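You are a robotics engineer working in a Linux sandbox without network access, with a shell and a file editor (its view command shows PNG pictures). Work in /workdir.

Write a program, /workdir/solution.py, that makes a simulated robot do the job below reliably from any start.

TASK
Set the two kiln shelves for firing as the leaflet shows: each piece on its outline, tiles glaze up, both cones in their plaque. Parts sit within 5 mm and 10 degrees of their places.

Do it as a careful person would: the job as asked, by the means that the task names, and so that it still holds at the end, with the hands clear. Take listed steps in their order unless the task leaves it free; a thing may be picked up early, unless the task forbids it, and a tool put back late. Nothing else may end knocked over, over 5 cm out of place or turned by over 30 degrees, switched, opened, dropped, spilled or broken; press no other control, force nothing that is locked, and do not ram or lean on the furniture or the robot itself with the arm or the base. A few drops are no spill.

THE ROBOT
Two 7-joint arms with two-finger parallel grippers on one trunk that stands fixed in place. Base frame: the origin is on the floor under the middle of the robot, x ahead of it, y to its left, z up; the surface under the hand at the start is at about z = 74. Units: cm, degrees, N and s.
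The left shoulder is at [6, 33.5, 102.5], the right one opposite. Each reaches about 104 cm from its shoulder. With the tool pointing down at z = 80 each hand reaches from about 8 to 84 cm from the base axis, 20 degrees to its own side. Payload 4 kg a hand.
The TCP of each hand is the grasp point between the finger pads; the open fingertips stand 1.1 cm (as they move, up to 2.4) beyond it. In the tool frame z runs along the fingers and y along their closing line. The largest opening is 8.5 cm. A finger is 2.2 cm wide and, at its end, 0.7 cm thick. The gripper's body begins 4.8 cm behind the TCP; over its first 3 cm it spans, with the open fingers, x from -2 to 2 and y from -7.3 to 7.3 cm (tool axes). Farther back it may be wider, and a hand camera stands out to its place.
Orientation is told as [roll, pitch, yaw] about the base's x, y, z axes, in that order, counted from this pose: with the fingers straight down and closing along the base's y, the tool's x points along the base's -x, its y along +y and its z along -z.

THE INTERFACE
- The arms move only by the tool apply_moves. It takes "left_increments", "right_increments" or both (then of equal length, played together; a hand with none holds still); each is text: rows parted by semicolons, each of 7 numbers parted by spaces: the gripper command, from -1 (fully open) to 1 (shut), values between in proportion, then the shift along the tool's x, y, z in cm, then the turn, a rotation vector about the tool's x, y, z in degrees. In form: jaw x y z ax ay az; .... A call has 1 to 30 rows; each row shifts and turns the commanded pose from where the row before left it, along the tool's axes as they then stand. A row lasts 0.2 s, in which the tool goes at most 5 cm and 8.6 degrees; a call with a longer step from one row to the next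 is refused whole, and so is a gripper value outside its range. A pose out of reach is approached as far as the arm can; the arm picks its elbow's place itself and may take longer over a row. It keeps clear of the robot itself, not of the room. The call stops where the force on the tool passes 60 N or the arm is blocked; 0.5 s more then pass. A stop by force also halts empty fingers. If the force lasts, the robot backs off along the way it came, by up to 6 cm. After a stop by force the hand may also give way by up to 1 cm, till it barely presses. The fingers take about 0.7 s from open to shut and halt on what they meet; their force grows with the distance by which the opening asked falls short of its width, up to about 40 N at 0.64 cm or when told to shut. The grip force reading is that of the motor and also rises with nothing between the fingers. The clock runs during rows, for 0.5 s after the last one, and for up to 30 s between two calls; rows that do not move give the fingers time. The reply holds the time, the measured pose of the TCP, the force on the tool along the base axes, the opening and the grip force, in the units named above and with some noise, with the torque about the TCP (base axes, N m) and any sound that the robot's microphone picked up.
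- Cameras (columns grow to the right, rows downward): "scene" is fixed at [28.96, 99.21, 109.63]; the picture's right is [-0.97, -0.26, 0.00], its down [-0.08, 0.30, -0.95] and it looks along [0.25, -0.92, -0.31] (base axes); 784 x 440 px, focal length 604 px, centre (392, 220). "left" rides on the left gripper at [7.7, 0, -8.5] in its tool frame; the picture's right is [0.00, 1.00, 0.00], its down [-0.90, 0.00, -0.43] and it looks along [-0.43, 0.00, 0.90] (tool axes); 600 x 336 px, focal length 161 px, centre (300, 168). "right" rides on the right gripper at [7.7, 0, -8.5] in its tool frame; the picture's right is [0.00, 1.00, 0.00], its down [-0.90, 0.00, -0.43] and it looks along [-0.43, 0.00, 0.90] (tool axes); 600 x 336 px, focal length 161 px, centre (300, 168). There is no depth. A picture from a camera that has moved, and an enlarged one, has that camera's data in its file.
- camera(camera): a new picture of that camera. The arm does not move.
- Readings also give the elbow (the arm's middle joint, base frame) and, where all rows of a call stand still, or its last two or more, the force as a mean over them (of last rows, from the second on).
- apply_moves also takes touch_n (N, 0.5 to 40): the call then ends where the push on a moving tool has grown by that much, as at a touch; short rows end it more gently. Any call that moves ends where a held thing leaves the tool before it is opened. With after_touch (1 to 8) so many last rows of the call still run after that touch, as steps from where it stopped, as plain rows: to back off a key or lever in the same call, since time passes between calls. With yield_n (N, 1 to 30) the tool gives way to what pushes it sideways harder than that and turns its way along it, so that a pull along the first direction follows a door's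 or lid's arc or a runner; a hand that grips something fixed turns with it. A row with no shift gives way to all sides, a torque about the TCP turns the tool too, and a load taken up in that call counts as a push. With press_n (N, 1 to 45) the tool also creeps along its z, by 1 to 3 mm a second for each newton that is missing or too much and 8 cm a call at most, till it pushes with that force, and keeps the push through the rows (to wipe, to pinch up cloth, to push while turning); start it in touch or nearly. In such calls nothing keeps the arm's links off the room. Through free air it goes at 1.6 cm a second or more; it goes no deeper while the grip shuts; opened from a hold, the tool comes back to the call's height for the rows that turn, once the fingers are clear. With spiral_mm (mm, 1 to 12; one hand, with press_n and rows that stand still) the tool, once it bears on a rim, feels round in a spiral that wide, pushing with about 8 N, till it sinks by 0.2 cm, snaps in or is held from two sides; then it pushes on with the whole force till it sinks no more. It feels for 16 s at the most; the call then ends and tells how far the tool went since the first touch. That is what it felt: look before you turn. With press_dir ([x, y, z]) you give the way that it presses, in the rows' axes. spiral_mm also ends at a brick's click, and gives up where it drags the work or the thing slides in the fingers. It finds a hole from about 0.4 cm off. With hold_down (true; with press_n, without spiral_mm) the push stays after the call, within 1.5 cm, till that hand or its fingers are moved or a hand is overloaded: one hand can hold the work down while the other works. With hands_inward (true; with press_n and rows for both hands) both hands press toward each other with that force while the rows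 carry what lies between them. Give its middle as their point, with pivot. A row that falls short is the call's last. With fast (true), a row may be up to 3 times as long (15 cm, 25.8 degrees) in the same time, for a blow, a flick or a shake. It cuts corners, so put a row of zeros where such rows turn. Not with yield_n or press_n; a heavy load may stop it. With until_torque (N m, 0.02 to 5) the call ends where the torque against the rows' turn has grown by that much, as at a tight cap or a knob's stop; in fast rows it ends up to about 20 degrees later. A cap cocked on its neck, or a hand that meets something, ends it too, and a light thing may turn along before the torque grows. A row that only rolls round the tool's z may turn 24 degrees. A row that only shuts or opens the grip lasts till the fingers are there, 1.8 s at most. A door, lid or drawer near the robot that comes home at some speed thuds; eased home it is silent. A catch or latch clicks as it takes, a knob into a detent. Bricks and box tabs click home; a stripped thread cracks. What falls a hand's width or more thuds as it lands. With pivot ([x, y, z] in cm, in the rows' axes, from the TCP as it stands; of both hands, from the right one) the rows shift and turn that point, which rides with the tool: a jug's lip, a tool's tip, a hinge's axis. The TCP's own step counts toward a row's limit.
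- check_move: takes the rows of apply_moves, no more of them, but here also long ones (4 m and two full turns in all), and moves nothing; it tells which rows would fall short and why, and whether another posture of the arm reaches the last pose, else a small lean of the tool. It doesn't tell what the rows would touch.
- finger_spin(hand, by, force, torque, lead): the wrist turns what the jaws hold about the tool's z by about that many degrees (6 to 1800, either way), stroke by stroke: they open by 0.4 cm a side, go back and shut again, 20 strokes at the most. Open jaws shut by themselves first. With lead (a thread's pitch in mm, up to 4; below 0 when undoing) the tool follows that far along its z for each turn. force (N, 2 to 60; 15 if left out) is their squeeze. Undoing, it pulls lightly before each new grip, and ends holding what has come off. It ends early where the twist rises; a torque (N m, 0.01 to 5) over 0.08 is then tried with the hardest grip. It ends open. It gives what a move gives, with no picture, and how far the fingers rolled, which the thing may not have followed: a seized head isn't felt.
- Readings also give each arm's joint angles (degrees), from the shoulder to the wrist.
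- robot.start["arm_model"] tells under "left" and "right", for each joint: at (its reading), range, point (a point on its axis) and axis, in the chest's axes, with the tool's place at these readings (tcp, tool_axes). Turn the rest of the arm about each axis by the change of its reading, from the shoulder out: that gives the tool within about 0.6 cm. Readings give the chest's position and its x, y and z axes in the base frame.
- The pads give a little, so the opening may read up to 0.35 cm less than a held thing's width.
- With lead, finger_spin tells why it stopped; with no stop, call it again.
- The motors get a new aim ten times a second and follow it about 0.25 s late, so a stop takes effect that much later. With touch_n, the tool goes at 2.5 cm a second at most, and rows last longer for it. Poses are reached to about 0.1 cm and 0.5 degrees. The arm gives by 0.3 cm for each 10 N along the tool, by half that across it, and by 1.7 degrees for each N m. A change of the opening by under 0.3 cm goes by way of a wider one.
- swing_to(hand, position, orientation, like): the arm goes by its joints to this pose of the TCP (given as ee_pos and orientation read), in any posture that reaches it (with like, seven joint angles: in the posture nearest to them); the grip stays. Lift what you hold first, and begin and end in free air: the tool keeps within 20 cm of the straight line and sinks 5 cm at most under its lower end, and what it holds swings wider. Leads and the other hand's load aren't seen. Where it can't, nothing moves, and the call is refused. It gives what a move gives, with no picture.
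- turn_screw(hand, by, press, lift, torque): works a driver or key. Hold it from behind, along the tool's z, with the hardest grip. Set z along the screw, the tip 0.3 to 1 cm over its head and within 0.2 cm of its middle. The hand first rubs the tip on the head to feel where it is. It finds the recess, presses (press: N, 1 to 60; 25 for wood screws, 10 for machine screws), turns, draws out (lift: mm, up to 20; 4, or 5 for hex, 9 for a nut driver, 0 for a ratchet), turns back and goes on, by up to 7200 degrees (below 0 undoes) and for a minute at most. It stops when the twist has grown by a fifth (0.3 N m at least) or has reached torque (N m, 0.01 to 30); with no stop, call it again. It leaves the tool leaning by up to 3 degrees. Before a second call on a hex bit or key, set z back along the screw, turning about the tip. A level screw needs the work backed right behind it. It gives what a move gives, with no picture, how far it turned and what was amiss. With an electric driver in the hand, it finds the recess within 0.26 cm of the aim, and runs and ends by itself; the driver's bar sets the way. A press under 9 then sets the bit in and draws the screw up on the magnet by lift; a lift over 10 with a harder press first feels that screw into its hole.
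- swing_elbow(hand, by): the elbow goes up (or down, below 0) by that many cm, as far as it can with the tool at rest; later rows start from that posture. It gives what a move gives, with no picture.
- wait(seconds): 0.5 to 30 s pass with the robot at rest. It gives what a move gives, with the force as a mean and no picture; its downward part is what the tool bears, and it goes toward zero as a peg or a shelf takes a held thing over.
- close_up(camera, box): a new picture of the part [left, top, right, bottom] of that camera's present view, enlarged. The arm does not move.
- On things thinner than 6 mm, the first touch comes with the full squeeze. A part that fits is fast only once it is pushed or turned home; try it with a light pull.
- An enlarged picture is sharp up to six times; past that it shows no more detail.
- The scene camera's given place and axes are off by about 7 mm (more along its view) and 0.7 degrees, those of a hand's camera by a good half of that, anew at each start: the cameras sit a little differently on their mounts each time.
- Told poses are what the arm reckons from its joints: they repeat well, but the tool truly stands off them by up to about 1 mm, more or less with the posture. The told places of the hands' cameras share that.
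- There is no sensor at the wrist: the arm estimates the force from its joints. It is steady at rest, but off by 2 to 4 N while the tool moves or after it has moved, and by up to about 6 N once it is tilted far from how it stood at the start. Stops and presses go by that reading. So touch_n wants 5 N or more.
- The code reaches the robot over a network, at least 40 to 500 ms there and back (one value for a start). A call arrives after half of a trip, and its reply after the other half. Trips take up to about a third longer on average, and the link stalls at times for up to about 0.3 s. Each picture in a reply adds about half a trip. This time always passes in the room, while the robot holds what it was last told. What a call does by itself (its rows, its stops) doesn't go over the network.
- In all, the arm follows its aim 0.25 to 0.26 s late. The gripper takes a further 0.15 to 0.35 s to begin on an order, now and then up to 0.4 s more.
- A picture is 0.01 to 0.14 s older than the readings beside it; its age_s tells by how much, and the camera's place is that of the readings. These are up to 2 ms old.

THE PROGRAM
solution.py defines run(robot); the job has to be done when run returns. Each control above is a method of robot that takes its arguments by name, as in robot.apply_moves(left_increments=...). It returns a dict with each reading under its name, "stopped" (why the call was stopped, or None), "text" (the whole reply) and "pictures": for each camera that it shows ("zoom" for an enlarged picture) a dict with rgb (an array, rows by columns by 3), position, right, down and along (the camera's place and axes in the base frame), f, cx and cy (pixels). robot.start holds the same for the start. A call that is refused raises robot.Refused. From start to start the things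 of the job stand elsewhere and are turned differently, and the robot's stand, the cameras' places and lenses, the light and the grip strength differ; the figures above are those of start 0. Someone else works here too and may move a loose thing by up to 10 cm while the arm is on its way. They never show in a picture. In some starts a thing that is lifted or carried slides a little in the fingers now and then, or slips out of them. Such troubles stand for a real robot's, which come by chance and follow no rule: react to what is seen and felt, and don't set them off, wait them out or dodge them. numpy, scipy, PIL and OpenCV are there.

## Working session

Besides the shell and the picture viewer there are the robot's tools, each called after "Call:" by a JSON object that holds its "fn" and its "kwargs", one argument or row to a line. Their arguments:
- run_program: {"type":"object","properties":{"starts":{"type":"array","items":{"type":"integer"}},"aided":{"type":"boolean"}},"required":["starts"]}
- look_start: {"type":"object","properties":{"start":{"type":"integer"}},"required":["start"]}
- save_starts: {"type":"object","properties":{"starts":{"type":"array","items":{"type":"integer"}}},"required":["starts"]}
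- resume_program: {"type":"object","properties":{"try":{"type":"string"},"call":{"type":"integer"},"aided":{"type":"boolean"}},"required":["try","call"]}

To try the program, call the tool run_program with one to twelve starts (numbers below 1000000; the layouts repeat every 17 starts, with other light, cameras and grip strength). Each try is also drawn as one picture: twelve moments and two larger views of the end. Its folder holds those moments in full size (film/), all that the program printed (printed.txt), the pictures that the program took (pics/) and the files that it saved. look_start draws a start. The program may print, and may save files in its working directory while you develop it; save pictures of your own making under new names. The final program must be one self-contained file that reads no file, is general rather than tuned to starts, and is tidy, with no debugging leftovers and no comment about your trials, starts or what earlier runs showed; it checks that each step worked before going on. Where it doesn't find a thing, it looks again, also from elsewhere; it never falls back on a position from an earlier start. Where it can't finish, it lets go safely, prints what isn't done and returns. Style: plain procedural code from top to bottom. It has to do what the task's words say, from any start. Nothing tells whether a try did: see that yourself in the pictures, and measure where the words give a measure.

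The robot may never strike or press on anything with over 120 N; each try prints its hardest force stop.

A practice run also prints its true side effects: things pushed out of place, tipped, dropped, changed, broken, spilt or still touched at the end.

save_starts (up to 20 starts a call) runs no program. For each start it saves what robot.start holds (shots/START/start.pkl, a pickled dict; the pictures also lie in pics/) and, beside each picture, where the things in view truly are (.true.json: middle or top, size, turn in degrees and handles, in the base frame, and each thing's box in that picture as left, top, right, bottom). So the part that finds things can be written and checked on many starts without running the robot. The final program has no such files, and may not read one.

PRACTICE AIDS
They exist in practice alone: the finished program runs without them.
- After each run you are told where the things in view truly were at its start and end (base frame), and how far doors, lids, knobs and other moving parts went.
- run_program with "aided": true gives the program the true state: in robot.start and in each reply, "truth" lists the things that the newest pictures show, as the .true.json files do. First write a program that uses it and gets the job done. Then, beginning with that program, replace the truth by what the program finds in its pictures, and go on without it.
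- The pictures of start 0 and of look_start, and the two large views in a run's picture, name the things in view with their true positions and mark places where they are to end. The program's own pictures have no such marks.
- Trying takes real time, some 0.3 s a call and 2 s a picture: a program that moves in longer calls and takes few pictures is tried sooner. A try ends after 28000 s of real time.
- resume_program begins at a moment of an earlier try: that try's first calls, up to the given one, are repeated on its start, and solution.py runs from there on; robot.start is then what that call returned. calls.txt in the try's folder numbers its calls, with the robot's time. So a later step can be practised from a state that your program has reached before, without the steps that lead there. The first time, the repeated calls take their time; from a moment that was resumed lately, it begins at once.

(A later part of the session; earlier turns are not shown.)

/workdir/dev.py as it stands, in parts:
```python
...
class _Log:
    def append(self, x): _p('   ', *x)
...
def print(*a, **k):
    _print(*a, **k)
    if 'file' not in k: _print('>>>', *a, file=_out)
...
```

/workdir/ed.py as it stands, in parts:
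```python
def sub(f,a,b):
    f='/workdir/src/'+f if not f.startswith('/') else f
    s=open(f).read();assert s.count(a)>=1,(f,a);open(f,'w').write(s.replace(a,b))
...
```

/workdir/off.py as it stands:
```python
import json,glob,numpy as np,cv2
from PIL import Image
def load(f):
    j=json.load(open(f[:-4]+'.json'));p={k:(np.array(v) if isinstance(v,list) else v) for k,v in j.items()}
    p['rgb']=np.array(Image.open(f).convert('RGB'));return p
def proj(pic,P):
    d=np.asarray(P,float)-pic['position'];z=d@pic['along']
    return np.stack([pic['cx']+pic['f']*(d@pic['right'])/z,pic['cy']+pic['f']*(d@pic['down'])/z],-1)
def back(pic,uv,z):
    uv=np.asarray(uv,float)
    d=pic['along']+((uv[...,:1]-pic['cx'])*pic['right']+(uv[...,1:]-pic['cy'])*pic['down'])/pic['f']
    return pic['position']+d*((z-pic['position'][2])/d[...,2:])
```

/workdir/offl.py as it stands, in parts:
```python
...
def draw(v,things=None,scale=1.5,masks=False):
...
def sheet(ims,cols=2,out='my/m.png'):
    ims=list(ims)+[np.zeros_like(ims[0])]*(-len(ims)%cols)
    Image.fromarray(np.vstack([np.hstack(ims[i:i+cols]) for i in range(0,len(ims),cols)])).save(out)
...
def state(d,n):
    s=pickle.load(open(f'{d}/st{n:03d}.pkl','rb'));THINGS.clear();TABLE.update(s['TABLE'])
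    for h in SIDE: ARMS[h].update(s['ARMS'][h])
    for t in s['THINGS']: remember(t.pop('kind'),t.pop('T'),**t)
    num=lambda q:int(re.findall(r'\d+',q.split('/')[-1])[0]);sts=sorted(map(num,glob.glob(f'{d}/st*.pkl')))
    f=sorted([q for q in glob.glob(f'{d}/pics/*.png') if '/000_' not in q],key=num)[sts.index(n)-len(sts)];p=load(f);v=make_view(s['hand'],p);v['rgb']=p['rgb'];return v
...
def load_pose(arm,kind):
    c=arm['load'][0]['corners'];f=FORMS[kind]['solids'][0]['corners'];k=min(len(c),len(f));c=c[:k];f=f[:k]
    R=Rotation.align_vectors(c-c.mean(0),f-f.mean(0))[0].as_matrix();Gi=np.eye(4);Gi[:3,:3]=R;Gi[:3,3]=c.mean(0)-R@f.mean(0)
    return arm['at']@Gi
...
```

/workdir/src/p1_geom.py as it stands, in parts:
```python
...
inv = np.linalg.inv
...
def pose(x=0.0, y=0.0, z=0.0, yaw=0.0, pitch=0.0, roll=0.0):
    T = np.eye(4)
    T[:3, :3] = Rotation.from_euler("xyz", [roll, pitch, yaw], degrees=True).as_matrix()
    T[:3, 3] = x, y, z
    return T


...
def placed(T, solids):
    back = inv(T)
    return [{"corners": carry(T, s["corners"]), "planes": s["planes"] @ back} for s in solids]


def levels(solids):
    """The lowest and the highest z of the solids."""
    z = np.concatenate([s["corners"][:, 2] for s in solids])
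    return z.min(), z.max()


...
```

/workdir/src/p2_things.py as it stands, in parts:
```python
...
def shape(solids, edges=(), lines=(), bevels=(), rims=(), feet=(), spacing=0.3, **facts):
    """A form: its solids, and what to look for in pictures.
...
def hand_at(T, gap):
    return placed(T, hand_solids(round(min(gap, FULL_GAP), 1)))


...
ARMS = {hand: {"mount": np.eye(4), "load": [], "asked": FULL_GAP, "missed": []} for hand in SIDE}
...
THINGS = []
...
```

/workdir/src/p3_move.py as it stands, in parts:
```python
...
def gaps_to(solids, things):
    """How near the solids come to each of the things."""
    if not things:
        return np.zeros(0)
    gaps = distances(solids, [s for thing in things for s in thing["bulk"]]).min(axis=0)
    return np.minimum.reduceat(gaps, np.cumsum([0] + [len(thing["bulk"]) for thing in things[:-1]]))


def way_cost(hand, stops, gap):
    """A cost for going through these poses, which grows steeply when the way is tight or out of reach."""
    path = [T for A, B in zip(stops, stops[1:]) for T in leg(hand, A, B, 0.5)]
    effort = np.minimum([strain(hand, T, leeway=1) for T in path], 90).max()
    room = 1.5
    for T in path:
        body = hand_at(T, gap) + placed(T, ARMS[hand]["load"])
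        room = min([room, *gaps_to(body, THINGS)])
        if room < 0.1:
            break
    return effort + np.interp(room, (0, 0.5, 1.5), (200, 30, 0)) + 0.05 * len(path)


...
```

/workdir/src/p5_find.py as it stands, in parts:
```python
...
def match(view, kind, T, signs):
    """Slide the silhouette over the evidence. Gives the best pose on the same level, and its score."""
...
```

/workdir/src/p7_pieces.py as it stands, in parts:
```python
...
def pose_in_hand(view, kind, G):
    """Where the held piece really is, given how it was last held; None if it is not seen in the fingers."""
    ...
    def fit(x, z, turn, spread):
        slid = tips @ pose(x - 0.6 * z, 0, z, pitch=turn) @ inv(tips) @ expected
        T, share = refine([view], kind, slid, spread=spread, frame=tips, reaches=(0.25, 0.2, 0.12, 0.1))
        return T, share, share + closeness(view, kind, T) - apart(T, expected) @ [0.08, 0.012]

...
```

```bash
cd /workdir; python3 -c "
from offl import *
ims=[]
for n in (153,154,157,158,162,163,170,172):
    try:
        v=state('runs/038_start54',n);im=draw(v,scale=1.0 if v['rgb'].shape[1]<=600 else 600/v['rgb'].shape[1]);im=cv2.resize(im,(600,336));cv2.putText(im,str(n),(5,20),0,.7,(255,255,0),2);ims.append(im)
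    except Exception as e: print(n,e)
sheet(ims,2)
"; grep -n "" runs/038_start54/log.txt | sed -n 1,3p; grep -E "^ ?(150|152|155|156|159|161|164) " runs/038_start54/log.txt
```

```text
1:1 swing_elbow  1.5  
2:2 apply_moves  8.1 right n29 [44.93, -62.03, 98.06] [-0.1, -0.3, -180.0] gap 8.50 F[0.5, 1.1, 0.0] j[-22, 28, 23, 84, -11, 71, 47]  
3:3 swing_elbow  10.0  
150 apply_moves  252.9 right n5 [44.51, -16.95, 78.56] [0.0, 45.5, 111.3] gap 5.11 F[0.5, -0.1, 0.1] j[92, 88, 86, 102, -46, 65, -70]  
152 apply_moves  255.7 right n3 [44.52, -16.95, 85.08] [0.0, 45.4, 111.3] gap 5.69 F[0.5, 0.6, 0.6] j[92, 82, 91, 102, -41, 68, -68]  
155 swing_elbow  260.2  
156 apply_moves  266.3 right n24 [64.93, -8.25, 84.78] [0.0, -0.1, -107.5] gap 4.21 F[-0.4, 1.3, 0.5] j[4, 65, -54, 54, 48, 80, 26]  
159 apply_moves  270.6 right n6 [64.84, -8.02, 78.35] [0.0, -0.1, -107.5] gap 4.21 F[0.5, 2.0, 0.2] j[4, 69, -52, 57, 50, 73, 24]  
161 apply_moves  274.9 right n9 [46.44, 3.38, 82.37] [0.1, 0.4, -128.8] gap 2.81 F[3.8, 0.1, 0.9] j[16, 55, -50, 82, 45, 63, -23]  
164 apply_moves  278.7 right n11 [58.28, -24.16, 81.18] [0.0, 0.4, 179.6] gap 2.81 F[0.2, -1.5, 18.0] j[-12, 51, -40, 86, 37, 56, -38]  
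```

View /workdir/my/m.png

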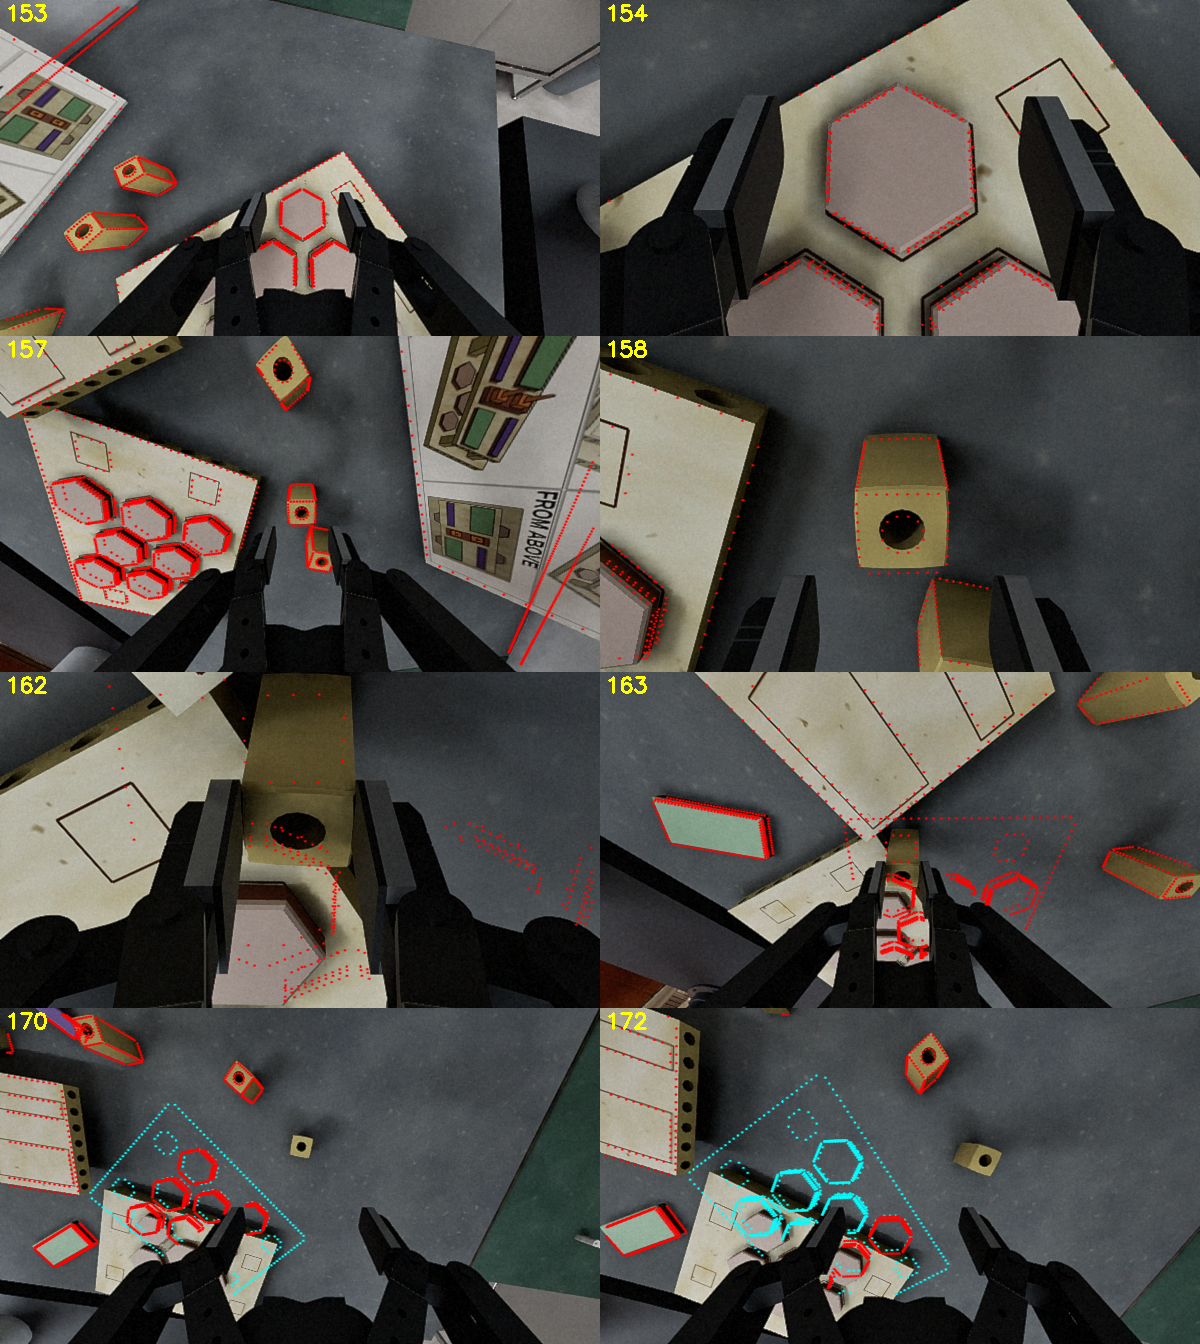

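```bash
cd /workdir; cat src/p7_pieces.py
```

```text
# ---------------------------------------------------------------- looking over the table

def survey_views(robot, shift):
    """Pictures of the whole table, from places that differ by the shift."""
    for hand, side in SIDE.items():
        for x, y, z, pitch in ((44, 13, 24, 5), (63, 13, 21, 38), (66, 42, 21, 38), (44, 42, 24, 5)):
            take_turn(robot, hand)
            goal = tool_pose(x + shift / 2, side * (y - shift), TABLE["z"] + z - shift / 3, 3 * shift * side, pitch)
            travel(robot, hand, goal, FULL_GAP) if THINGS else go(robot, hand, goal)
            yield look(robot, hand)


def view_pose(hand, target, distance, turn, pitch):
    """The tool pose from which the camera, turned that far from outward, has the target well in view."""
    T = tool_pose(0, 0, 0, bearing(target - shoulder(hand)) + turn, pitch)
    return moved(T, target - carry(T @ ARMS[hand]["camera"], [0, -0.2 * distance, distance]))


def nearer_hand(point):
    return min(SIDE, key=lambda hand: norm(point - shoulder(hand)))


def watch(robot, hand, point, distance=21, turn=0):
    """Bring the camera over that point, as nearly so turned as the arm and the room allow."""
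    goals = [(view_pose(hand, point, distance + farther, turn + aside, pitch),
              abs(aside) / 10 + abs(pitch - 12) / 8 + farther)
             for aside, pitch, farther in product((0, 45, -45, 90, -90), (0, 12, 25, 40), (0, 6))]
    goal = min(goals, key=lambda g: g[1] + way_cost(hand, [g[0], g[0]], FULL_GAP))[0]
    take_turn(robot, hand)
    return travel(robot, hand, goal, FULL_GAP)


def calibrate(robot, hand):
    """Learn how the camera sits on the hand, from views of the nearest shelf from several sides."""
    shelf = min(shelves(), key=lambda s: norm(s["T"][:3, 3] - shoulder(hand)))
    take_turn(robot, hand)
    views = []
    for turn, pitch, distance in ((-95, 12, 24), (0, 20, 29), (0, 0, 18), (95, 12, 22)):
        goal = view_pose(hand, shelf["T"][:3, 3] + 2 * UP, distance, turn, pitch)
        if strain(hand, goal) < np.inf and travel(robot, hand, goal, FULL_GAP):
            views.append(look_closely(robot, hand, shelf["solids"]))
    return len(views) > 2 and fit_mount(views, shelf)


def survey(robot):
    """Find the shelves, the leaflet and the pieces, and calibrate both cameras."""
    for shift in (0, 8, -8):
        views = [sort_colours(view) for view in survey_views(robot, shift)]
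        forget(*THINGS)
        for kind, T in (("bottom shelf", find_shelf(views, "bottom shelf", TABLE["z"])),
                        ("leaflet", find_leaflet(views)),
                        ("upper shelf", find_shelf(views, "upper shelf", TABLE["z"] + STAND_HEIGHT))):
            if T is not None:
                remember(kind, T)
        if len(THINGS) == 3 and all(calibrate(robot, hand) for hand in ("left", "right")):
            TABLE["z"] = the("bottom shelf")["T"][2, 3]
            set_pose(the("leaflet"), refine(views, "leaflet", the("leaflet")["T"], reaches=(1.2, 0.8, 0.5, 0.3))[0])
            remember("wall", pose(*the("leaflet")["T"][:3, 3]))
            remember("stand", moved(the("upper shelf")["T"], -STAND_HEIGHT * UP))
            for view in views:
                study(view)
            return True
    return False


def examine(robot, kind, spot):
    """Look at a spot from three sides. If a piece of this kind lies there, any way up, remember it and tell so."""
    hand, views, closes = nearer_hand(spot), [], []
    for side in (90, 180, 270):
        watch(robot, hand, spot + 9 * heading(bearing(spot - shoulder(hand)) + side))
        views.append(sort_colours(look(robot, hand)))
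        closes.append(look_closely(robot, hand, [solid(rect(14, 14, 0) + spot, spot + UP)]))
    found = fit_stray(views, closes, kind, spot)
    if found:
        T, flat = found
        middle = middle_of(kind, T)
        forget(*(t for t in THINGS if t["kind"] in PIECES and norm(middle_of(t["kind"], t["T"]) - middle) < 0.9))
        forget(*[t for t in all_of(kind) if t["lost"]][:1])
        remember(kind, T, range=21, astray=not flat or tilt_of(T) > 1)
    return bool(found)


def search(robot, kinds, shift):
    """Look over the table again until one more piece of these kinds is known."""
    def count():
        return sum(not piece["lost"] for kind in kinds for piece in all_of(kind))

    known = count()
    for view in survey_views(robot, shift):
        study(view)
        if count() > known or any(examine(robot, kind, spot) for kind in filter(missing, kinds)
                                  for spot in stray_spots(view, kind)[:2]):
            return


def recover(robot, kind, near):
    """Find a piece that has fallen or been pushed to somewhere near this point."""
    hand = nearer_hand(near)
    watch(robot, hand, near, 27)
    view = sort_colours(look(robot, hand))
    doubt_pieces(view)
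    any(examine(robot, kind, spot) for spot in sorted(stray_spots(view, kind)[:3], key=lambda spot: norm(spot - near)))
    study(view)
    if missing(kind):
        search(robot, [kind], 0)


def find_again(robot, shelf):
    """Find a shelf that may have been moved, from up to three sides."""
    kind, before, hand, views = shelf["kind"], shelf["T"], nearer_hand(shelf["T"][:3, 3]), []
    for turn, distance in ((0, 34), (60, 30), (-60, 30)):
        watch(robot, hand, before[:3, 3], distance, turn)
        views.append(sort_colours(look(robot, hand)))
        for T in (fit_shelf(views, kind, before, screens_for(shelf)), find_shelf(views, kind, before[2, 3])):
            if T is not None:
                set_pose_with_load(shelf, min(all_turns(kind, T), key=lambda P: apart(P, before)[1]))
                study(views[-1])
                shelf["lost"] = False
                return True
    return False


def shelves_in_place(robot):
    return all(find_again(robot, shelf) for shelf in shelves() if shelf["lost"])


# ---------------------------------------------------------------- picking and putting

def loose(kind):
    return [piece for piece in all_of(kind) if piece["seat"] is None and not piece["lost"] and not piece["astray"]]


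def seat_poses(kind, seat):
    """The poses in which a piece sits right on that seat. The second cone leans the way of the first."""
    T = the(SEATS[kind][0])["T"] @ SEATS[kind][1][seat]
    if kind != "cone":
        return all_turns(kind, T)
    first = [cone for cone in all_of(kind) if cone["seat"] not in (None, seat) and not cone["lost"]]
    return [P for P in (T, T @ pose(yaw=180)) if all(P[:3, 0] @ cone["T"][:3, 0] > 0 for cone in first)]


def sits(piece, seat, distance, angle):
    errors = [apart(piece["T"], T) for T in seat_poses(piece["kind"], seat)]
    return any(e[0] < distance and e[1] < angle for e in errors)


def holding(hand, grip):
    return -0.6 < ARMS[hand]["gap"] - grip["width"] < 0.4


def rise(robot, hand, by=HOVER):
    T = moved(ARMS[hand]["aim"], by * UP)
    return go(robot, hand, T, T)


def let_go(robot, hand, grip):
    ARMS[hand]["load"] = []
    set_gap(robot, hand, grip["width"] + RELEASE)
    rise(robot, hand)


def confirm(robot, hand, piece):
    """Look at a piece under the hand. Gives it, measured anew, or one like it that lies there; else None."""
    kind, spot = piece["kind"], piece["T"]
    view = study(look(robot, hand))
    there = [p for p in all_of(kind) if not p["lost"] and apart(p["T"], spot)[0] < 2]
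    if there:
        close = look_closely(robot, hand, there[0]["solids"])
        if kind == "cone" and not there[0]["astray"]:
            fits = [refine([close], kind, there[0]["T"] @ pose(yaw=yaw), screens_for(there[0]))
                    for yaw in (0, 90, 180, 270)]
            LOG.append(("cone turns", [round(f[1], 2) for f in fits]))
            set_pose(there[0], max(fits, key=lambda fit: fit[1])[0])
        if measure(close, there[0]) or measure(view, there[0]):
            return there[0], view
    forget(*there, piece)
    return None, view


def pick(robot, plan, goals):
    """Look at the piece from close above and take it. Gives the plan by which it is held, or None."""
    for _ in range(4):
        hand = plan["hand"]
        take_turn(robot, hand)
        hover = moved(plan["piece"]["T"] @ plan["grip"]["G"], HOVER * UP)
        if not travel(robot, hand, hover, plan["grip"]["width"] + 1.4):
            return None
        piece = confirm(robot, hand, plan["piece"])[0]
        plan = piece and plan_move(piece, goals)
        if not plan or plan["blockers"] or any(shelf["lost"] for shelf in shelves()):
            return None
        grip = plan["grip"]
        target = piece["T"] @ grip["G"]
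        if plan["hand"] == hand and np.all(apart(moved(target, HOVER * UP), hover) < (1.5, 12)):
            break
    else:
        return None
    arm = ARMS[hand]
    arm["asked"] = grip["width"] + plan["opening"]
    over = moved(target, HOVER * UP)
    go(robot, hand, over, over, moved(target, 1.5 * UP), target, target, touch_n=10)
    if apart(arm["at"], target)[0] < 0.35:
        set_gap(robot, hand, grip["width"] - 1.2)
        if holding(hand, grip):
            forget(piece)
            arm["load"] = placed(inv(grip["G"]), FORMS[piece["kind"]]["solids"])
            return plan
    print(f"The {piece['kind']} was not where the fingers closed; looking again.")
    let_go(robot, hand, grip)
    forget(piece)
    recover(robot, piece["kind"], piece["T"][:3, 3])
    return None


def pose_in_hand(view, kind, G):
    """Where the held piece really is, given how it was last held; None if it is not seen in the fingers."""
    tips = ARMS[view["hand"]]["at"] @ pose(z=2)
    expected = ARMS[view["hand"]]["at"] @ inv(G)

    def fit(x, z, turn, spread):
        slid = tips @ pose(x - 0.6 * z, 0, z, pitch=turn) @ inv(tips) @ expected
        T, share = refine([view], kind, slid, spread=spread, frame=tips, reaches=(0.25, 0.2, 0.12, 0.1))
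        return T, share, share + closeness(view, kind, T) - apart(T, expected) @ [0.08, 0.012]

    T, share, score = fit(0, 0, 0, (0.4, 0.15, 0.05, 0.2, 0.3, 0.5))
    if score < 1.7:
        slides = [fit(x, z, turn, (0.8, 0.15, 0.08, 0.3, 0.5 + abs(turn), 0.5))
                  for x, z, turn in product((0, 0.35, -0.35, 0.7, -0.7, 1.1), (0, 0.5, 1), (0, 5, -5, 14, -14))]
        T, share, _ = max([(T, share, score + 0.25), *slides], key=lambda fit: fit[2])
        LOG.append(("gain", round(max(s[2] for s in slides) - score, 2)))
    LOG.append(("in hand " + kind, untwist(inv(tips) @ T @ inv(expected) @ tips).round(2), round(share, 2), round(score, 2)))
    return T if share > 0.4 else None


def line_up(robot, hand, kind, G, support, seat):
    """Steer the held piece to just over its seat, a pose on the support. Gives how it is held, or None."""
    arm, fine = ARMS[hand], support["kind"] == "plaque"
    for _ in range(5):
        close = look_closely(robot, hand, placed(arm["at"], arm["load"]) + support["solids"] * fine)
        T = pose_in_hand(close, kind, G)
        if T is None:
            return None
        if not fine:
            # The fingers centre a piece as they let go of it, and a small shift along them is half noise.
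            x, y, _ = (T - arm["at"] @ inv(G))[:3, 3] @ arm["at"][:3, :3]
            T = moved(T, -arm["at"][:3, :3] @ [np.clip(x / 2, -0.1, 0.1), y, 0])
        G = inv(T) @ arm["at"]
        arm["load"] = placed(inv(G), FORMS[kind]["solids"])
        held = placed(arm["at"], arm["load"])
        if support["solids"] and not measure(close if fine else look(robot, hand), support, held):
            support["lost"] = True
            return None
        over = moved(support["T"] @ seat @ G, APPROACH * UP)
        if np.all(apart(over, arm["at"]) < (0.4, 4)):
            return G
        if not go(robot, hand, over, over):
            return None


def lower(robot, hand, target):
    """Lower the held piece gently, making good on the way what the arm is off. Tells how much too high it stops."""
    arm = ARMS[hand]
    if go(robot, hand, *[moved(target, 1.2 * UP)] * 2):
        arm["aim"] = arm["at"]
        go(robot, hand, *(moved(target, height * UP) for height in (1.1, 0.5, 0.2, 0, 0)), touch_n=8)
    LOG.append(("lowered to", (ARMS[hand]["at"][:3, 3] - target[:3, 3]).round(2)))
    return arm["at"][2, 3] - target[2, 3]


def put(robot, plan, support=None):
    """Carry the held piece to its goal and set it down. Gives the piece, if it was let go there."""
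    hand, kind, grip, G = plan["hand"], plan["piece"]["kind"], plan["grip"], plan["grip"]["G"]
    support = support or {"kind": "table", "T": np.eye(4), "solids": []}
    seat = inv(support["T"]) @ plan["goal"]
    for _ in range(3):
        arrived = travel(robot, hand, moved(support["T"] @ seat @ G, APPROACH * UP))
        G = line_up(robot, hand, kind, G, support, seat) if arrived and holding(hand, grip) else None
        if G is None or not holding(hand, grip):
            break
        if lower(robot, hand, support["T"] @ seat @ G) < 0.55:
            piece = remember(kind, support["T"] @ seat, range=np.inf, astray=tilt_of(seat) > 5)
            let_go(robot, hand, grip)
            return piece
    set_aside_held(robot, hand, grip, plan["piece"])


def set_aside_held(robot, hand, grip, piece):
    """Put what the hand holds down on the bare table, the way up that it lay; if it has slipped out, look for it."""
    arm, kind, G = ARMS[hand], piece["kind"], grip["G"]
    goals = [(T, cost + put_cost(hand, piece, T, grip)) for T, cost in [*free_spots(piece), (piece["T"], 15)]]
    for goal, _ in sorted(goals, key=lambda goal: goal[1])[:6]:
        if not holding(hand, grip) or travel(robot, hand, moved(goal @ G, APPROACH * UP)):
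            break
    near = arm["at"][:3, 3]
    if holding(hand, grip):
        drop = levels(placed(arm["at"], arm["load"]))[0] - floor_at(near)
        go(robot, hand, moved(arm["aim"], -drop * UP), pace=0.2, touch_n=8)
    else:
        print(f"The {kind} slipped out of the fingers; looking for it.")
        near = (near + piece["T"][:3, 3]) / 2
    let_go(robot, hand, grip)
    recover(robot, kind, np.r_[near[:2], TABLE["z"]])


def hand_over(robot, plan):
    """Pass the held piece to the other hand, which takes it from its upper side and sets it on the table."""
    giver, taker, given, taken, piece = (plan[key] for key in ("hand", "taker", "grip", "taken", "piece"))
    kind, G = piece["kind"], None
    if travel(robot, giver, meeting(giver, given, taken) @ given["G"]) and holding(giver, given):
        T = pose_in_hand(look_closely(robot, giver, placed(ARMS[giver]["at"], ARMS[giver]["load"])), kind, given["G"])
        G = None if T is None else T @ taken["G"]
    if G is not None:
        lift_elbow(robot, taker)
        before = G @ pose(z=-HOVER)
        if travel(robot, taker, moved(before, [0, 8 * SIDE[taker], 0]), taken["width"] + 1) \
                and go(robot, taker, before, before) and go(robot, taker, G, G, touch_n=8):
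            set_gap(robot, taker, taken["width"] - 1.2)
        if holding(taker, taken):
            ARMS[taker]["load"], ARMS[giver]["load"] = placed(inv(taken["G"]), FORMS[kind]["solids"]), []
            giver, taker, given, taken = taker, giver, taken, given
            piece = {**piece, "T": pose(*middle_of(kind, piece["T"])[:2], TABLE["z"] + 1)}
        set_gap(robot, taker, taken["width"] + 1)
        back = ARMS[taker]["aim"] @ pose(z=-HOVER)
        go(robot, taker, back, moved(back, [0, 8 * SIDE[taker], 0]), pace=0.5)
        park(robot, taker)
    set_aside_held(robot, giver, given, piece)


def tow(robot, piece, hand):
    """Look at the piece, set the fingers down on it or round it, and draw it along the table."""
    watch(robot, hand, piece["T"][:3, 3])
    piece = confirm(robot, hand, piece)[0]
    plan = piece and plan_tow(piece)
    if not plan or plan["blockers"]:
        return
    hand, start, pull = plan["hand"], plan["start"], plan["pull"]
    arm = ARMS[hand]
    take_turn(robot, hand)
    if travel(robot, hand, moved(start, HOVER * UP), plan["gap"]) and go(robot, hand, start, start, touch_n=10):
        if plan["shut"]:
            set_gap(robot, hand, plan["shut"])
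            go(robot, hand, moved(start, pull), touch_n=15)
            set_gap(robot, hand, plan["gap"])
        else:
            go(robot, hand, moved(start, -1.2 * UP), pace=0.1, touch_n=6)
            # The press builds up before the hand moves off.
            lengths = 0, 0, 0, 0, 0.3, 0.6, 1, 1.5, norm(pull)
            stops = [moved(arm["aim"], length * pull / norm(pull)) for length in lengths]
            go(robot, hand, *stops, pace=0.25, press_n=5, press_dir=(-start[2, :3]).tolist())
            arm["aim"] = arm["at"]
    rise(robot, hand)
    forget(piece)
    recover(robot, piece["kind"], plan["end"][:3, 3])


def clear_way(robot, plan, depth=0):
    blocker = plan["blockers"][0]
    return depth < 3 and shift_aside(robot, blocker, free_spots(blocker, plan["sites"]), depth + 1)


def shift_aside(robot, piece, goals, depth=0):
    """Move a loose piece to one of these goals on the table, or else tow it. Tells whether anything was tried."""
    plan = plan_move(piece, goals)
    if not plan or plan["blockers"]:
        plan = min(filter(None, (plan, plan_tow(piece))), key=lambda p: (len(p["blockers"]), p["cost"]), default=None)
    if not plan:
        return False
    if plan["blockers"]:
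        return clear_way(robot, plan, depth)
    if "pull" in plan:
        tow(robot, piece, plan["hand"])
        return True
    plan = pick(robot, plan, goals)
    if plan and "taker" in plan:
        hand_over(robot, plan)
    elif plan:
        piece = put(robot, plan)
        if piece:
            confirm(robot, plan["hand"], piece)
    return True


def relay(robot, piece, goals):
    """Bring a piece that no hand can take straight to its seat to a spot from where one can."""
    ways = [(hand, grip["G"], grip["cost"] + put_cost(hand, piece, goal, grip))
            for grip, hand, (goal, _) in product(grips(piece["kind"], "upright"), SIDE, goals) if grip["cost"] < 3]
    spots = [(T, cost + min(arm_cost(hand, T @ G) + onward for hand, G, onward in ways))
             for T, cost in free_spots(piece)]
    spots = [(T, cost) for T, cost in spots if cost < np.inf]
    return bool(spots) and shift_aside(robot, piece, spots)


def set_right(robot, piece):
    """Put a fallen piece back on its feet, or else where that can be done. Tells whether anything was tried."""
    goals = free_spots(piece, posture="upright")
    plan = plan_move(piece, goals)
    if not plan or plan["blockers"]:
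        goals = [(T, cost + min(grip_cost(piece, T), 60)) for T, cost in free_spots(piece)]
    return shift_aside(robot, piece, goals)


def check_seat(robot, hand, piece, seat):
    """Measure a piece against what it lies on, and give it the seat if it sits right."""
    piece, view = confirm(robot, hand, piece)
    if piece and measure(view, the(SEATS[piece["kind"]][0])):
        LOG.append(("seat", piece["kind"], seat, np.min([apart(piece["T"], T) for T in seat_poses(piece["kind"], seat)], axis=0).round(2)))
        tries = CHECKS[piece["kind"], seat] = CHECKS.get((piece["kind"], seat), 0) + 1
        if sits(piece, seat, min(0.27 + 0.04 * tries, 0.4), min(4 + tries, 7.5)):
            piece["seat"] = seat
        else:
            unseat(piece)
    if piece:
        piece["checked"] = True


def review(robot, piece, seat):
    """Go and see whether this piece sits right on that seat."""
    hand = nearer_hand(piece["T"][:3, 3])
    watch(robot, hand, piece["T"][:3, 3])
    check_seat(robot, hand, piece, seat)


def plan_seat(kind, seat):
    """The goals of a seat, the pieces that may go there, and the best plan for it."""
    goals = [(T, 0) for T in seat_poses(kind, seat)]
    pieces = [p for p in loose(kind) if apart(p["T"], goals[0][0])[0] < 3] or loose(kind)
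    return goals, pieces, best_plan(pieces, goals)


def fill_seat(robot, kind, seat):
    """One attempt at getting a piece onto this seat. Tells whether there was anything to try."""
    goals, pieces, plan = plan_seat(kind, seat)
    if sits(pieces[0], seat, 0.6, 10) and not pieces[0]["checked"]:
        review(robot, pieces[0], seat)
        return True
    if not plan:
        return any(relay(robot, piece, goals) for piece in pieces)
    if plan["blockers"]:
        return clear_way(robot, plan)
    plan = pick(robot, plan, goals)
    piece = plan and put(robot, plan, the(SEATS[kind][0]))
    if piece:
        check_seat(robot, plan["hand"], piece, seat)
    return True


def awkward(kind):
    """Whether the next piece of this kind cannot go straight to its seat."""
    plan = loose(kind) and empty_seats([kind]) and plan_seat(*empty_seats([kind])[0])[2]
    return not plan or bool(plan["blockers"])


def fill_next(robot, kinds):
    """One attempt at one of the empty seats of these kinds. Tells whether there was anything to try."""
    return any(loose(kind) and fill_seat(robot, kind, seat) for kind, seat in empty_seats(sorted(kinds, key=awkward)))


def inspect(robot, shelf, kinds):
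    """Look at a shelf from two sides. What does not sit right on it any more loses its seat."""
    hand, views = nearer_hand(shelf["T"][:3, 3]), []
    for turn in (-45, 45):
        watch(robot, hand, shelf["T"][:3, 3] + 3 * UP, 25, turn)
        study(look(robot, hand))
        views.append(look_closely(robot, hand, shelf["solids"] + solids_of(t for t in THINGS if t["kind"] in kinds)))
    set_pose_with_load(shelf, refine_finely(views, shelf["kind"], shelf["T"], screens_for(shelf))[0])
    for piece, seat in [(p, p["seat"]) for kind in kinds for p in all_of(kind) if p["seat"] is not None]:
        T, share = refine_finely(views, piece["kind"], piece["T"], screens_for(piece))
        set_pose(piece, T)
        LOG.append(("inspect", piece["kind"], seat, round(share, 2), piece["lost"], np.min([apart(T, P) for P in seat_poses(piece["kind"], seat)], axis=0).round(2)))
        least_share, distance = (0.4, 0.4) if piece["inspected"] else (0.65, 0.3)
        piece["inspected"] = True
        if share < least_share or piece["lost"] or not sits(piece, seat, distance, 7.5):
            unseat(piece)
```

```bash
cd /workdir; cat src/p4_see.py src/p9_run.py
```

```text
# ---------------------------------------------------------------- pictures, and fitting forms to their edges

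def make_view(hand, picture):
    arm, told = ARMS[hand], np.eye(4)
    axes = np.c_[picture["right"], picture["down"], picture["along"]]
    told[:3] = np.c_[Rotation.from_matrix(axes).as_matrix(), picture["position"]]
    arm["at"] = told @ inv(arm.setdefault("camera", inv(arm["at"]) @ told))
    hands = [s for a in ARMS.values() for s in hand_at(a["at"], a["gap"])[:-1 if a is arm else None]]
    return {"hand": hand, "told": told, "hands": hands, "f": picture["f"],
            "centre": np.array([picture["cx"], picture["cy"]]) - 0.5,
            "image": cv2.GaussianBlur(np.asarray(picture["rgb"], np.float32), (0, 0), 0.9)}


def look(robot, hand):
    return make_view(hand, robot.camera(camera=hand)["pictures"][hand])


def look_closely(robot, hand, solids):
    """An enlarged picture of these solids."""
    whole = {**ARMS[hand]["first view"], "told": ARMS[hand]["at"] @ ARMS[hand]["camera"]}
    size = np.array(whole["image"].shape[1::-1])
    uv = project(whole, np.vstack([s["corners"] for s in solids])).clip(0, size)
    half = size / 2 * np.clip(((np.ptp(uv, axis=0) + 30) / size).max(), 0.3, 1)
    middle = np.clip((uv.min(axis=0) + uv.max(axis=0)) / 2, half, size - half)
    box = [int(round(v)) for v in (*(middle - half), *(middle + half))]
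    return make_view(hand, robot.close_up(camera=hand, box=box)["pictures"]["zoom"])


def eye(view):
    return view["told"] @ ARMS[view["hand"]]["mount"]


def project(view, points):
    local = carry(inv(eye(view)), points)
    return view["centre"] + view["f"] * local[..., :2] / np.maximum(local[..., 2:], 0.1)


def cast(view, pixel, z):
    """Where the ray through this pixel meets the level z."""
    E = eye(view)
    ray = E[:3, :3] @ np.r_[(pixel - view["centre"]) / view["f"], 1]
    return E[:3, 3] + ray * (z - E[2, 3]) / min(ray[2], -0.02)


def sample(image, pixels):
    flat = pixels.reshape(-1, pixels.shape[-2], 2).astype(np.float32)
    values = cv2.remap(image, flat, None, cv2.INTER_LINEAR, borderMode=cv2.BORDER_REPLICATE)
    return values.reshape(pixels.shape[:-1] + image.shape[2:])


def hidden(origin, points, solids, grow):
    """Which points lie behind the solids, grown by that much, as seen from the origin."""
    planes = np.vstack([s["planes"] for s in solids])
    firsts = np.cumsum([0] + [len(s["planes"]) for s in solids[:-1]])
    rate = (points - origin) @ planes[:, :3].T
    t = (grow - planes[:, :3] @ origin - planes[:, 3]) / np.where(np.abs(rate) < 1e-9, 1e-9, rate)
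    enter = np.maximum.reduceat(np.where(rate < 0, t, 0), firsts, axis=1)
    leave = np.minimum.reduceat(np.where(rate >= 0, t, 1), firsts, axis=1)
    return (np.maximum(enter, 0) < np.minimum(leave, 1)).any(axis=1)


def in_sight(view, points, screens=()):
    uv = project(view, points)
    inside = np.all((uv > 6) & (uv < np.array(view["image"].shape[1::-1]) - 7), axis=1)
    return inside & ~hidden(eye(view)[:3, 3], points, [*view["hands"], *screens], 0.08)


def find_edges(view, form, T, reach, screens=()):
    """For each visible edge point, the strongest edge or drawn line within `reach` cm across it."""
    points, origin = carry(T, form["points"]), eye(view)[:3, 3]
    tested = np.where(form["sort"][:, None] == "bevel", 2 * points - origin, points)
    seen = in_sight(view, points, screens) & ~hidden(origin, tested, placed(T, form["opaque"]), -0.01)
    if seen.sum() < 3:
        return None
    points = points[seen]
    uv = project(view, points)
    way = project(view, points + 0.01 * form["ways"][seen] @ T[:3, :3].T) - uv
    normal = way[:, ::-1] * [1, -1] / np.maximum(norm(way, axis=1, keepdims=True), 1e-9)
    scale = carry(inv(eye(view)), points)[:, 2] / view["f"]
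    span = np.maximum(reach / scale, 1.5)
    steps = np.arange(-np.ceil(span.max()) - 2, np.ceil(span.max()) + 2.1, 0.5)
    profile = sample(view["image"], uv[:, None] + normal[:, None] * steps[:, None])
    change, sort = profile[:, 4:-2] - profile[:, 2:-4], form["sort"][seen, None]
    edge_on = np.abs(((project(view, points + 0.7 * T[:3, 2]) - uv) * normal).sum(axis=1, keepdims=True)) < 2.5
    right_way = sort != np.where(change.sum(axis=2) > 0, "foot", "rim")
    step = norm(change, axis=2) * (edge_on | (T[2, 2] < 0.8) | right_way)
    line = (profile[:, 6:] + profile[:, :-6] - 2 * profile[:, 3:-3]).mean(axis=2)
    response = np.where(sort == "line", line, step)
    offsets, inner = steps[4:-4], response[:, 1:-1]
    peaks = (inner >= response[:, :-2]) & (inner > response[:, 2:]) & (np.abs(offsets) <= span[:, None])
    merit = peaks * np.sqrt(np.maximum(inner, 0)) * np.exp(-(offsets / span[:, None]) ** 2)
    best = merit.argmax(axis=1)
    a, b, c = (response[np.arange(len(best)), best + k] for k in range(3))
    offset = offsets[best] + 0.25 * np.clip((a - c) / np.minimum(a - 2 * b + c, -1e-6), -1, 1)
    return {"view": view, "points": form["points"][seen], "pixels": uv + normal * offset[:, None],
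            "normal": normal * scale[:, None], "weight": (merit.max(axis=1) > 0) * np.clip((b - 2) / 10, 0, 1)}


def misses(found, T):
    """How far, in cm, the form's edges at this pose lie from those found."""
    return np.concatenate([((project(e["view"], carry(T, e["points"])) - e["pixels"]) * e["normal"]).sum(axis=1)
                           for e in found])


def solve(residuals, weight, x, spread, noise):
    """Robust least squares, each unknown drawn toward zero according to its spread."""
    free = np.flatnonzero(spread)
    prior = 1 / np.asarray(spread, float)[free] ** 2
    for _ in range(2):
        r = residuals(x)
        J = np.array([(residuals(x + 0.01 * np.eye(len(x))[k]) - r) / 0.01 for k in free]).T
        w = weight / (1 + (r / noise) ** 2) / 0.1 ** 2
        x[free] -= np.linalg.solve(J.T @ (J * w[:, None]) + np.diag(prior), J.T @ (w * r) + prior * x[free])
    return x


LEVEL = (1, 1, 0, 0, 0, 15)


def refine(views, kind, T, screens=(), spread=LEVEL, frame=None, reaches=(0.45, 0.3, 0.2, 0.12, 0.1)):
    """Fit a pose to the edges, as far as `spread` frees each shift and turn along the frame's axes.

    Returns it with the share of the visible edge points that agree."""
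    frame = pose(*T[:3, 3]) if frame is None else frame
    start, x = inv(frame) @ T, np.zeros(6)
    for reach in reaches:
        found = [e for e in (find_edges(v, FORMS[kind], frame @ twist(x) @ start, reach, screens) for v in views) if e]
        if sum(len(e["weight"]) for e in found) < 12:
            return T, 0.0
        weight = np.concatenate([e["weight"] for e in found])
        x = solve(lambda y: misses(found, frame @ twist(y) @ start), weight, x, spread, reach / 2)
    T = frame @ twist(x) @ start
    allowed = np.maximum(0.075, 0.7 * np.concatenate([norm(e["normal"], axis=1) for e in found]))
    return T, np.mean((np.abs(misses(found, T)) < allowed) & (weight > 0.25))


def closeness(view, kind, T):
    """How exactly the form's edges at this pose lie on those of the picture, from 0 to 1."""
    edges = find_edges(view, FORMS[kind], T, 0.1)
    return np.mean((edges["weight"] > 0.25) / (1 + (misses([edges], T) / 0.04) ** 2)) if edges else 0.0


def refine_widely(views, kind, T, spread, screens=()):
    """The best of the fits begun at this pose and round about it."""
    best = T, 0.0
    for x, y in product((0, 1.1, -1.1), repeat=2):
        fit = refine(views, kind, T @ pose(x, y), screens, spread, reaches=(1, 0.7, 0.4, 0.2, 0.1))
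        best = max(best, fit, key=lambda fit: fit[1])
        if best[1] > 0.88:
            break
    return best


def refine_finely(views, kind, T, screens=()):
    """A level fit that does not rest on a wrong edge close beside the right one."""
    best = refine(views, kind, T, screens)
    turn = np.degrees(0.2 / radius_of(kind))
    for _ in range(2):
        around = best[0]
        for x, y, yaw in np.vstack([np.eye(3), -np.eye(3)]) * [0.2, 0.2, turn] if 0.3 < best[1] < 0.96 else ():
            fit = refine(views, kind, around @ pose(x, y, 0, yaw), screens, reaches=(0.12, 0.1, 0.1))
            best = fit if fit[1] > best[1] + 0.01 else best
        if best[0] is around:
            break
    return best


def fit_mount(views, shelf):
    """Fit how the camera really sits on its hand, and the shelf's pose. Tells whether all the views then agree."""
    arm, kind, start, x = ARMS[views[0]["hand"]], shelf["kind"], shelf["T"], np.zeros(10)

    def apply(y):
        arm["mount"] = twist(y[:6])
        return start @ pose(*y[6:])

    poses = [refine_widely([view], kind, apply(x), (1, 1, 1, 1, 1, 3))[0] for view in views]
    for reach, noise in ((0.15, 2), (0.3, 0.15), (0.2, 0.1), (0.12, 0.06), (0.1, 0.05)):
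        found = [e for e in (find_edges(view, FORMS[kind], T, reach) for view, T in zip(views, poses)) if e]
        weight = np.concatenate([e["weight"] for e in found])
        x = solve(lambda y: misses(found, apply(y)), weight, x, [0.5] * 3 + [0.6] * 3 + [5, 5, 1, 5], noise)
        poses = [apply(x)] * len(views)
    set_pose(shelf, poses[0])
    fits = [refine([view], kind, shelf["T"]) for view in views]
    LOG.append(("mount", x.round(2), [(apart(T, shelf["T"])[0].round(2), share.round(2)) for T, share in fits]))
    return all(share > 0.7 and apart(T, shelf["T"])[0] < 0.25 for T, share in fits)


# ---------------------------------------------------------------- the job

def load_shelf(robot, name, steps):
    """Seat the kinds of pieces step by step, until a last look finds them all in place."""
    kinds, shifts = [kind for step in steps for kind in step], [8, -8, 0, 8]
    for _ in range(4 * len(seats_of(kinds)) + 20):
        if not shelves_in_place(robot):
            break
        step = next((step for step in steps if empty_seats(step)), None)
        doubted = [piece for kind in kinds for piece in all_of(kind) if piece["lost"] and piece["seat"] is not None]
        if doubted:
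            review(robot, doubted[0], doubted[0]["seat"])
        elif any(piece["astray"] and set_right(robot, piece) for piece in list(THINGS)):
            continue
        elif not step:
            if all(piece["inspected"] for kind in kinds for piece in all_of(kind) if piece["seat"] is not None):
                return True
            inspect(robot, the(name), kinds)
        elif not fill_next(robot, step):
            if not shifts:
                break
            search(robot, step, shifts.pop(0))
    return False


def run(robot):
    take_readings(robot.start)
    for hand, arm in ARMS.items():
        arm["aim"] = arm["at"]
        arm["first view"] = make_view(hand, robot.start["pictures"][hand])
    done = (survey(robot) and load_shelf(robot, "bottom shelf", [["hexagon"], ["prop"]]) and set_upper_shelf(robot)
            and load_shelf(robot, "upper shelf", [["plaque"], ["liner", "oblong"], ["cone"]]))
    for hand in SIDE:
        park(robot, hand)
    undone = ", ".join(kind for kind, _ in empty_seats(SEATS)) or "none, but the last check was not finished"
    print("Both shelves are set." if done else f"Not done. Parts not in place: {undone}.")
```

```bash
cd /workdir; cat ed.py; grep -n "APPROACH\|HOVER =" src/p6_plan.py | head; python3 - <<'E'
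from ed import *
sub('p3_move.py','''        body = hand_at(T, gap) + placed(T, ARMS[hand]["load"])
        room = min([room, *gaps_to(body, THINGS)])
''','''        body, load = hand_at(T, gap), placed(T, ARMS[hand]["load"])
        # A tall piece needs more room, since it may slide down to the fingertips.
        sag = max(0, levels(load[:1])[1] - levels(body)[0] - 1) if load else 0
        room = min([room, *gaps_to(body + placed(pose(z=-sag), load), THINGS)])
''')
sub('p7_pieces.py','''        slides = [fit(x, z, turn, (0.8, 0.15, 0.08, 0.3, 0.5 + abs(turn), 0.5))
                  for x, z, turn in product((0, 0.35, -0.35, 0.7, -0.7, 1.1), (0, 0.5, 1), (0, 5, -5, 14, -14))]
''','''        starts = [*product((0, 0.35, -0.35, 0.7, -0.7, 1.1), (0, 0.5, 1), (0, 5, -5, 14, -14))]
        if kind == "prop":
            starts += [(0.6 * z, z, turn) for z in np.arange(1, 3.1, 0.25) for turn in (0, 6, -6)]
        slides = [fit(x, z, turn, (0.8, 0.15, 0.08, 0.3, 0.5 + abs(turn), 0.5)) for x, z, turn in starts]
''')
E
cat > t18.py <<'E'
from offl import *
LOG=[]
import sys
res=[]
for d in sorted(glob.glob('runs/038_start*'))+sorted(glob.glob('runs/033_start*')):
    if not glob.glob(d+'/log.txt'): continue
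    L=open(d+'/log.txt').read().split('\n');n=None
    for l in L:
        m=re.match(r'(\d+) ',l)
        if m: n=int(m.group(1))
        if 'in hand prop' in l:
            sc=float(l.split()[-1])
            if sc<1.7:
                v=state(d,n);arm=ARMS[v['hand']];T=load_pose(arm,'prop');G=inv(T)@arm['at'];LOG.clear()
                pose_in_hand(v,'prop',G);print(d,n,l.strip(),'=>',LOG)
E
python3 t18.py
```

```text
def sub(f,a,b):
    f='/workdir/src/'+f if not f.startswith('/') else f
    s=open(f).read();assert s.count(a)>=1,(f,a);open(f,'w').write(s.replace(a,b))
def between(f,a,b,new):
    f='/workdir/src/'+f if not f.startswith('/') else f
    s=open(f).read();i=s.index(a);k=s.index(b,i) if b else len(s);open(f,'w').write(s[:i]+new+s[k:])
3:HOVER = 6.5
4:APPROACH = 1.8
runs/038_start51 188 in hand prop [ 0.28  0.01 -0.    0.01  0.    0.07] 1.0 1.68 => []
runs/038_start51 204 in hand prop [-0.03 -0.02  0.01  0.    0.06 -0.  ] 0.96 1.67 => []
runs/038_start52 179 in hand prop [-0.18  0.02 -0.03  0.    0.09 -0.02] 0.96 1.6 => []
runs/038_start52 193 in hand prop [-0.17  0.03 -0.02 -0.02  0.1  -0.07] 0.92 1.62 => []
runs/038_start52 209 in hand prop [-0.02 -0.01 -0.01 -0.03  0.05 -0.05] 0.93 1.63 => []
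runs/038_start52 223 in hand prop [ 0.04 -0.04  0.02 -0.01 -0.04 -0.01] 0.97 1.64 => []
runs/038_start53 164 in hand prop [ 0.08  0.08  0.03  0.02 -0.07  0.03] 0.95 1.67 => []
runs/038_start53 208 in hand prop [ 0.05  0.11  0.04  0.   -0.12  0.04] 0.95 1.58 => []
runs/038_start53 211 in hand prop [ 0.02  0.06  0.03  0.06 -0.17  0.05] 0.99 1.59 => []
runs/038_start53 244 in hand prop [ 0.    0.09  0.05  0.04 -0.11  0.02] 0.93 1.55 => []
runs/038_start54 162 in hand prop [ 0.08  0.03  0.   -0.02 -0.03  0.02] 0.55 0.94 => []
runs/038_start54 228 in hand prop [-0.14  0.08 -0.02 -0.01  0.02 -0.01] 0.88 1.59 => []
runs/038_start54 282 in hand prop [-0.02 -0.04 -0.01 -0.01  0.02  0.06] 0.85 1.56 => []
runs/038_start55 206 in hand prop [0.05 0.08 0.   0.02 0.01 0.06] 0.99 1.69 => []
runs/038_start57 190 in hand prop [-0.2   0.    0.46 -0.02  1.36 -0.01] 1.0 1.39 => []
runs/038_start57 204 in hand prop [ 0.03 -0.    0.03  0.02 -0.02 -0.  ] 0.94 1.61 => []
runs/038_start59 176 in hand prop [ 0.04 -0.02  0.02 -0.03  0.05 -0.05] 0.97 1.65 => []
runs/038_start59 190 in hand prop [ 0.26 -0.01  0.02 -0.02  0.02 -0.01] 0.96 1.54 => []
runs/038_start60 211 in hand prop [-0.02  0.05 -0.01  0.01  0.14 -0.01] 0.97 1.67 => []
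runs/038_start61 202 in hand prop [0.11 0.05 0.02 0.02 0.05 0.04] 0.96 1.67 => []
runs/038_start62 202 in hand prop [0.15 0.02 0.03 0.01 0.01 0.  ] 0.93 1.56 => []
runs/033_start1 227 in hand prop [-0.1   0.04 -0.02  0.01  0.08  0.01] 0.93 1.67 => []
runs/033_start16 255 in hand prop [-0.1  -0.09  0.01  0.01  0.04  0.02] 0.95 1.63 => []
runs/033_start16 270 in hand prop [ 0.09  0.04  0.03  0.03 -0.14 -0.03] 0.94 1.51 => []
runs/033_start2 280 in hand prop [ 0.1  -0.04  0.02  0.01  0.05  0.02] 1.0 1.69 => []
runs/033_start2 295 in hand prop [-0.    0.03  0.    0.04 -0.03  0.02] 0.95 1.69 => []
runs/033_start26 284 in hand prop [-0.16 -0.08 -0.02 -0.01 -0.02 -0.07] 0.84 1.42 => []
runs/033_start26 329 in hand prop [-0.04 -0.1  -0.02 -0.01  0.01 -0.02] 0.9 1.47 => []
runs/033_start27 263 in hand prop [ 0.09  0.02  0.   -0.03  0.02 -0.09] 0.99 1.65 => []
runs/033_start28 285 in hand prop [-0.03  0.02  0.46 -0.02  0.97 -0.01] 1.0 1.38 => []
runs/033_start3 283 in hand prop [-0.15 -0.01  0.04  0.   -0.06  0.02] 0.97 1.65 => []
runs/033_start3 297 in hand prop [-0.02 -0.01  0.03  0.02 -0.03  0.02] 0.94 1.61 => []
runs/033_start4 258 in hand prop [ 0.1  -0.08  0.01  0.02  0.01  0.06] 0.96 1.63 => []
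```

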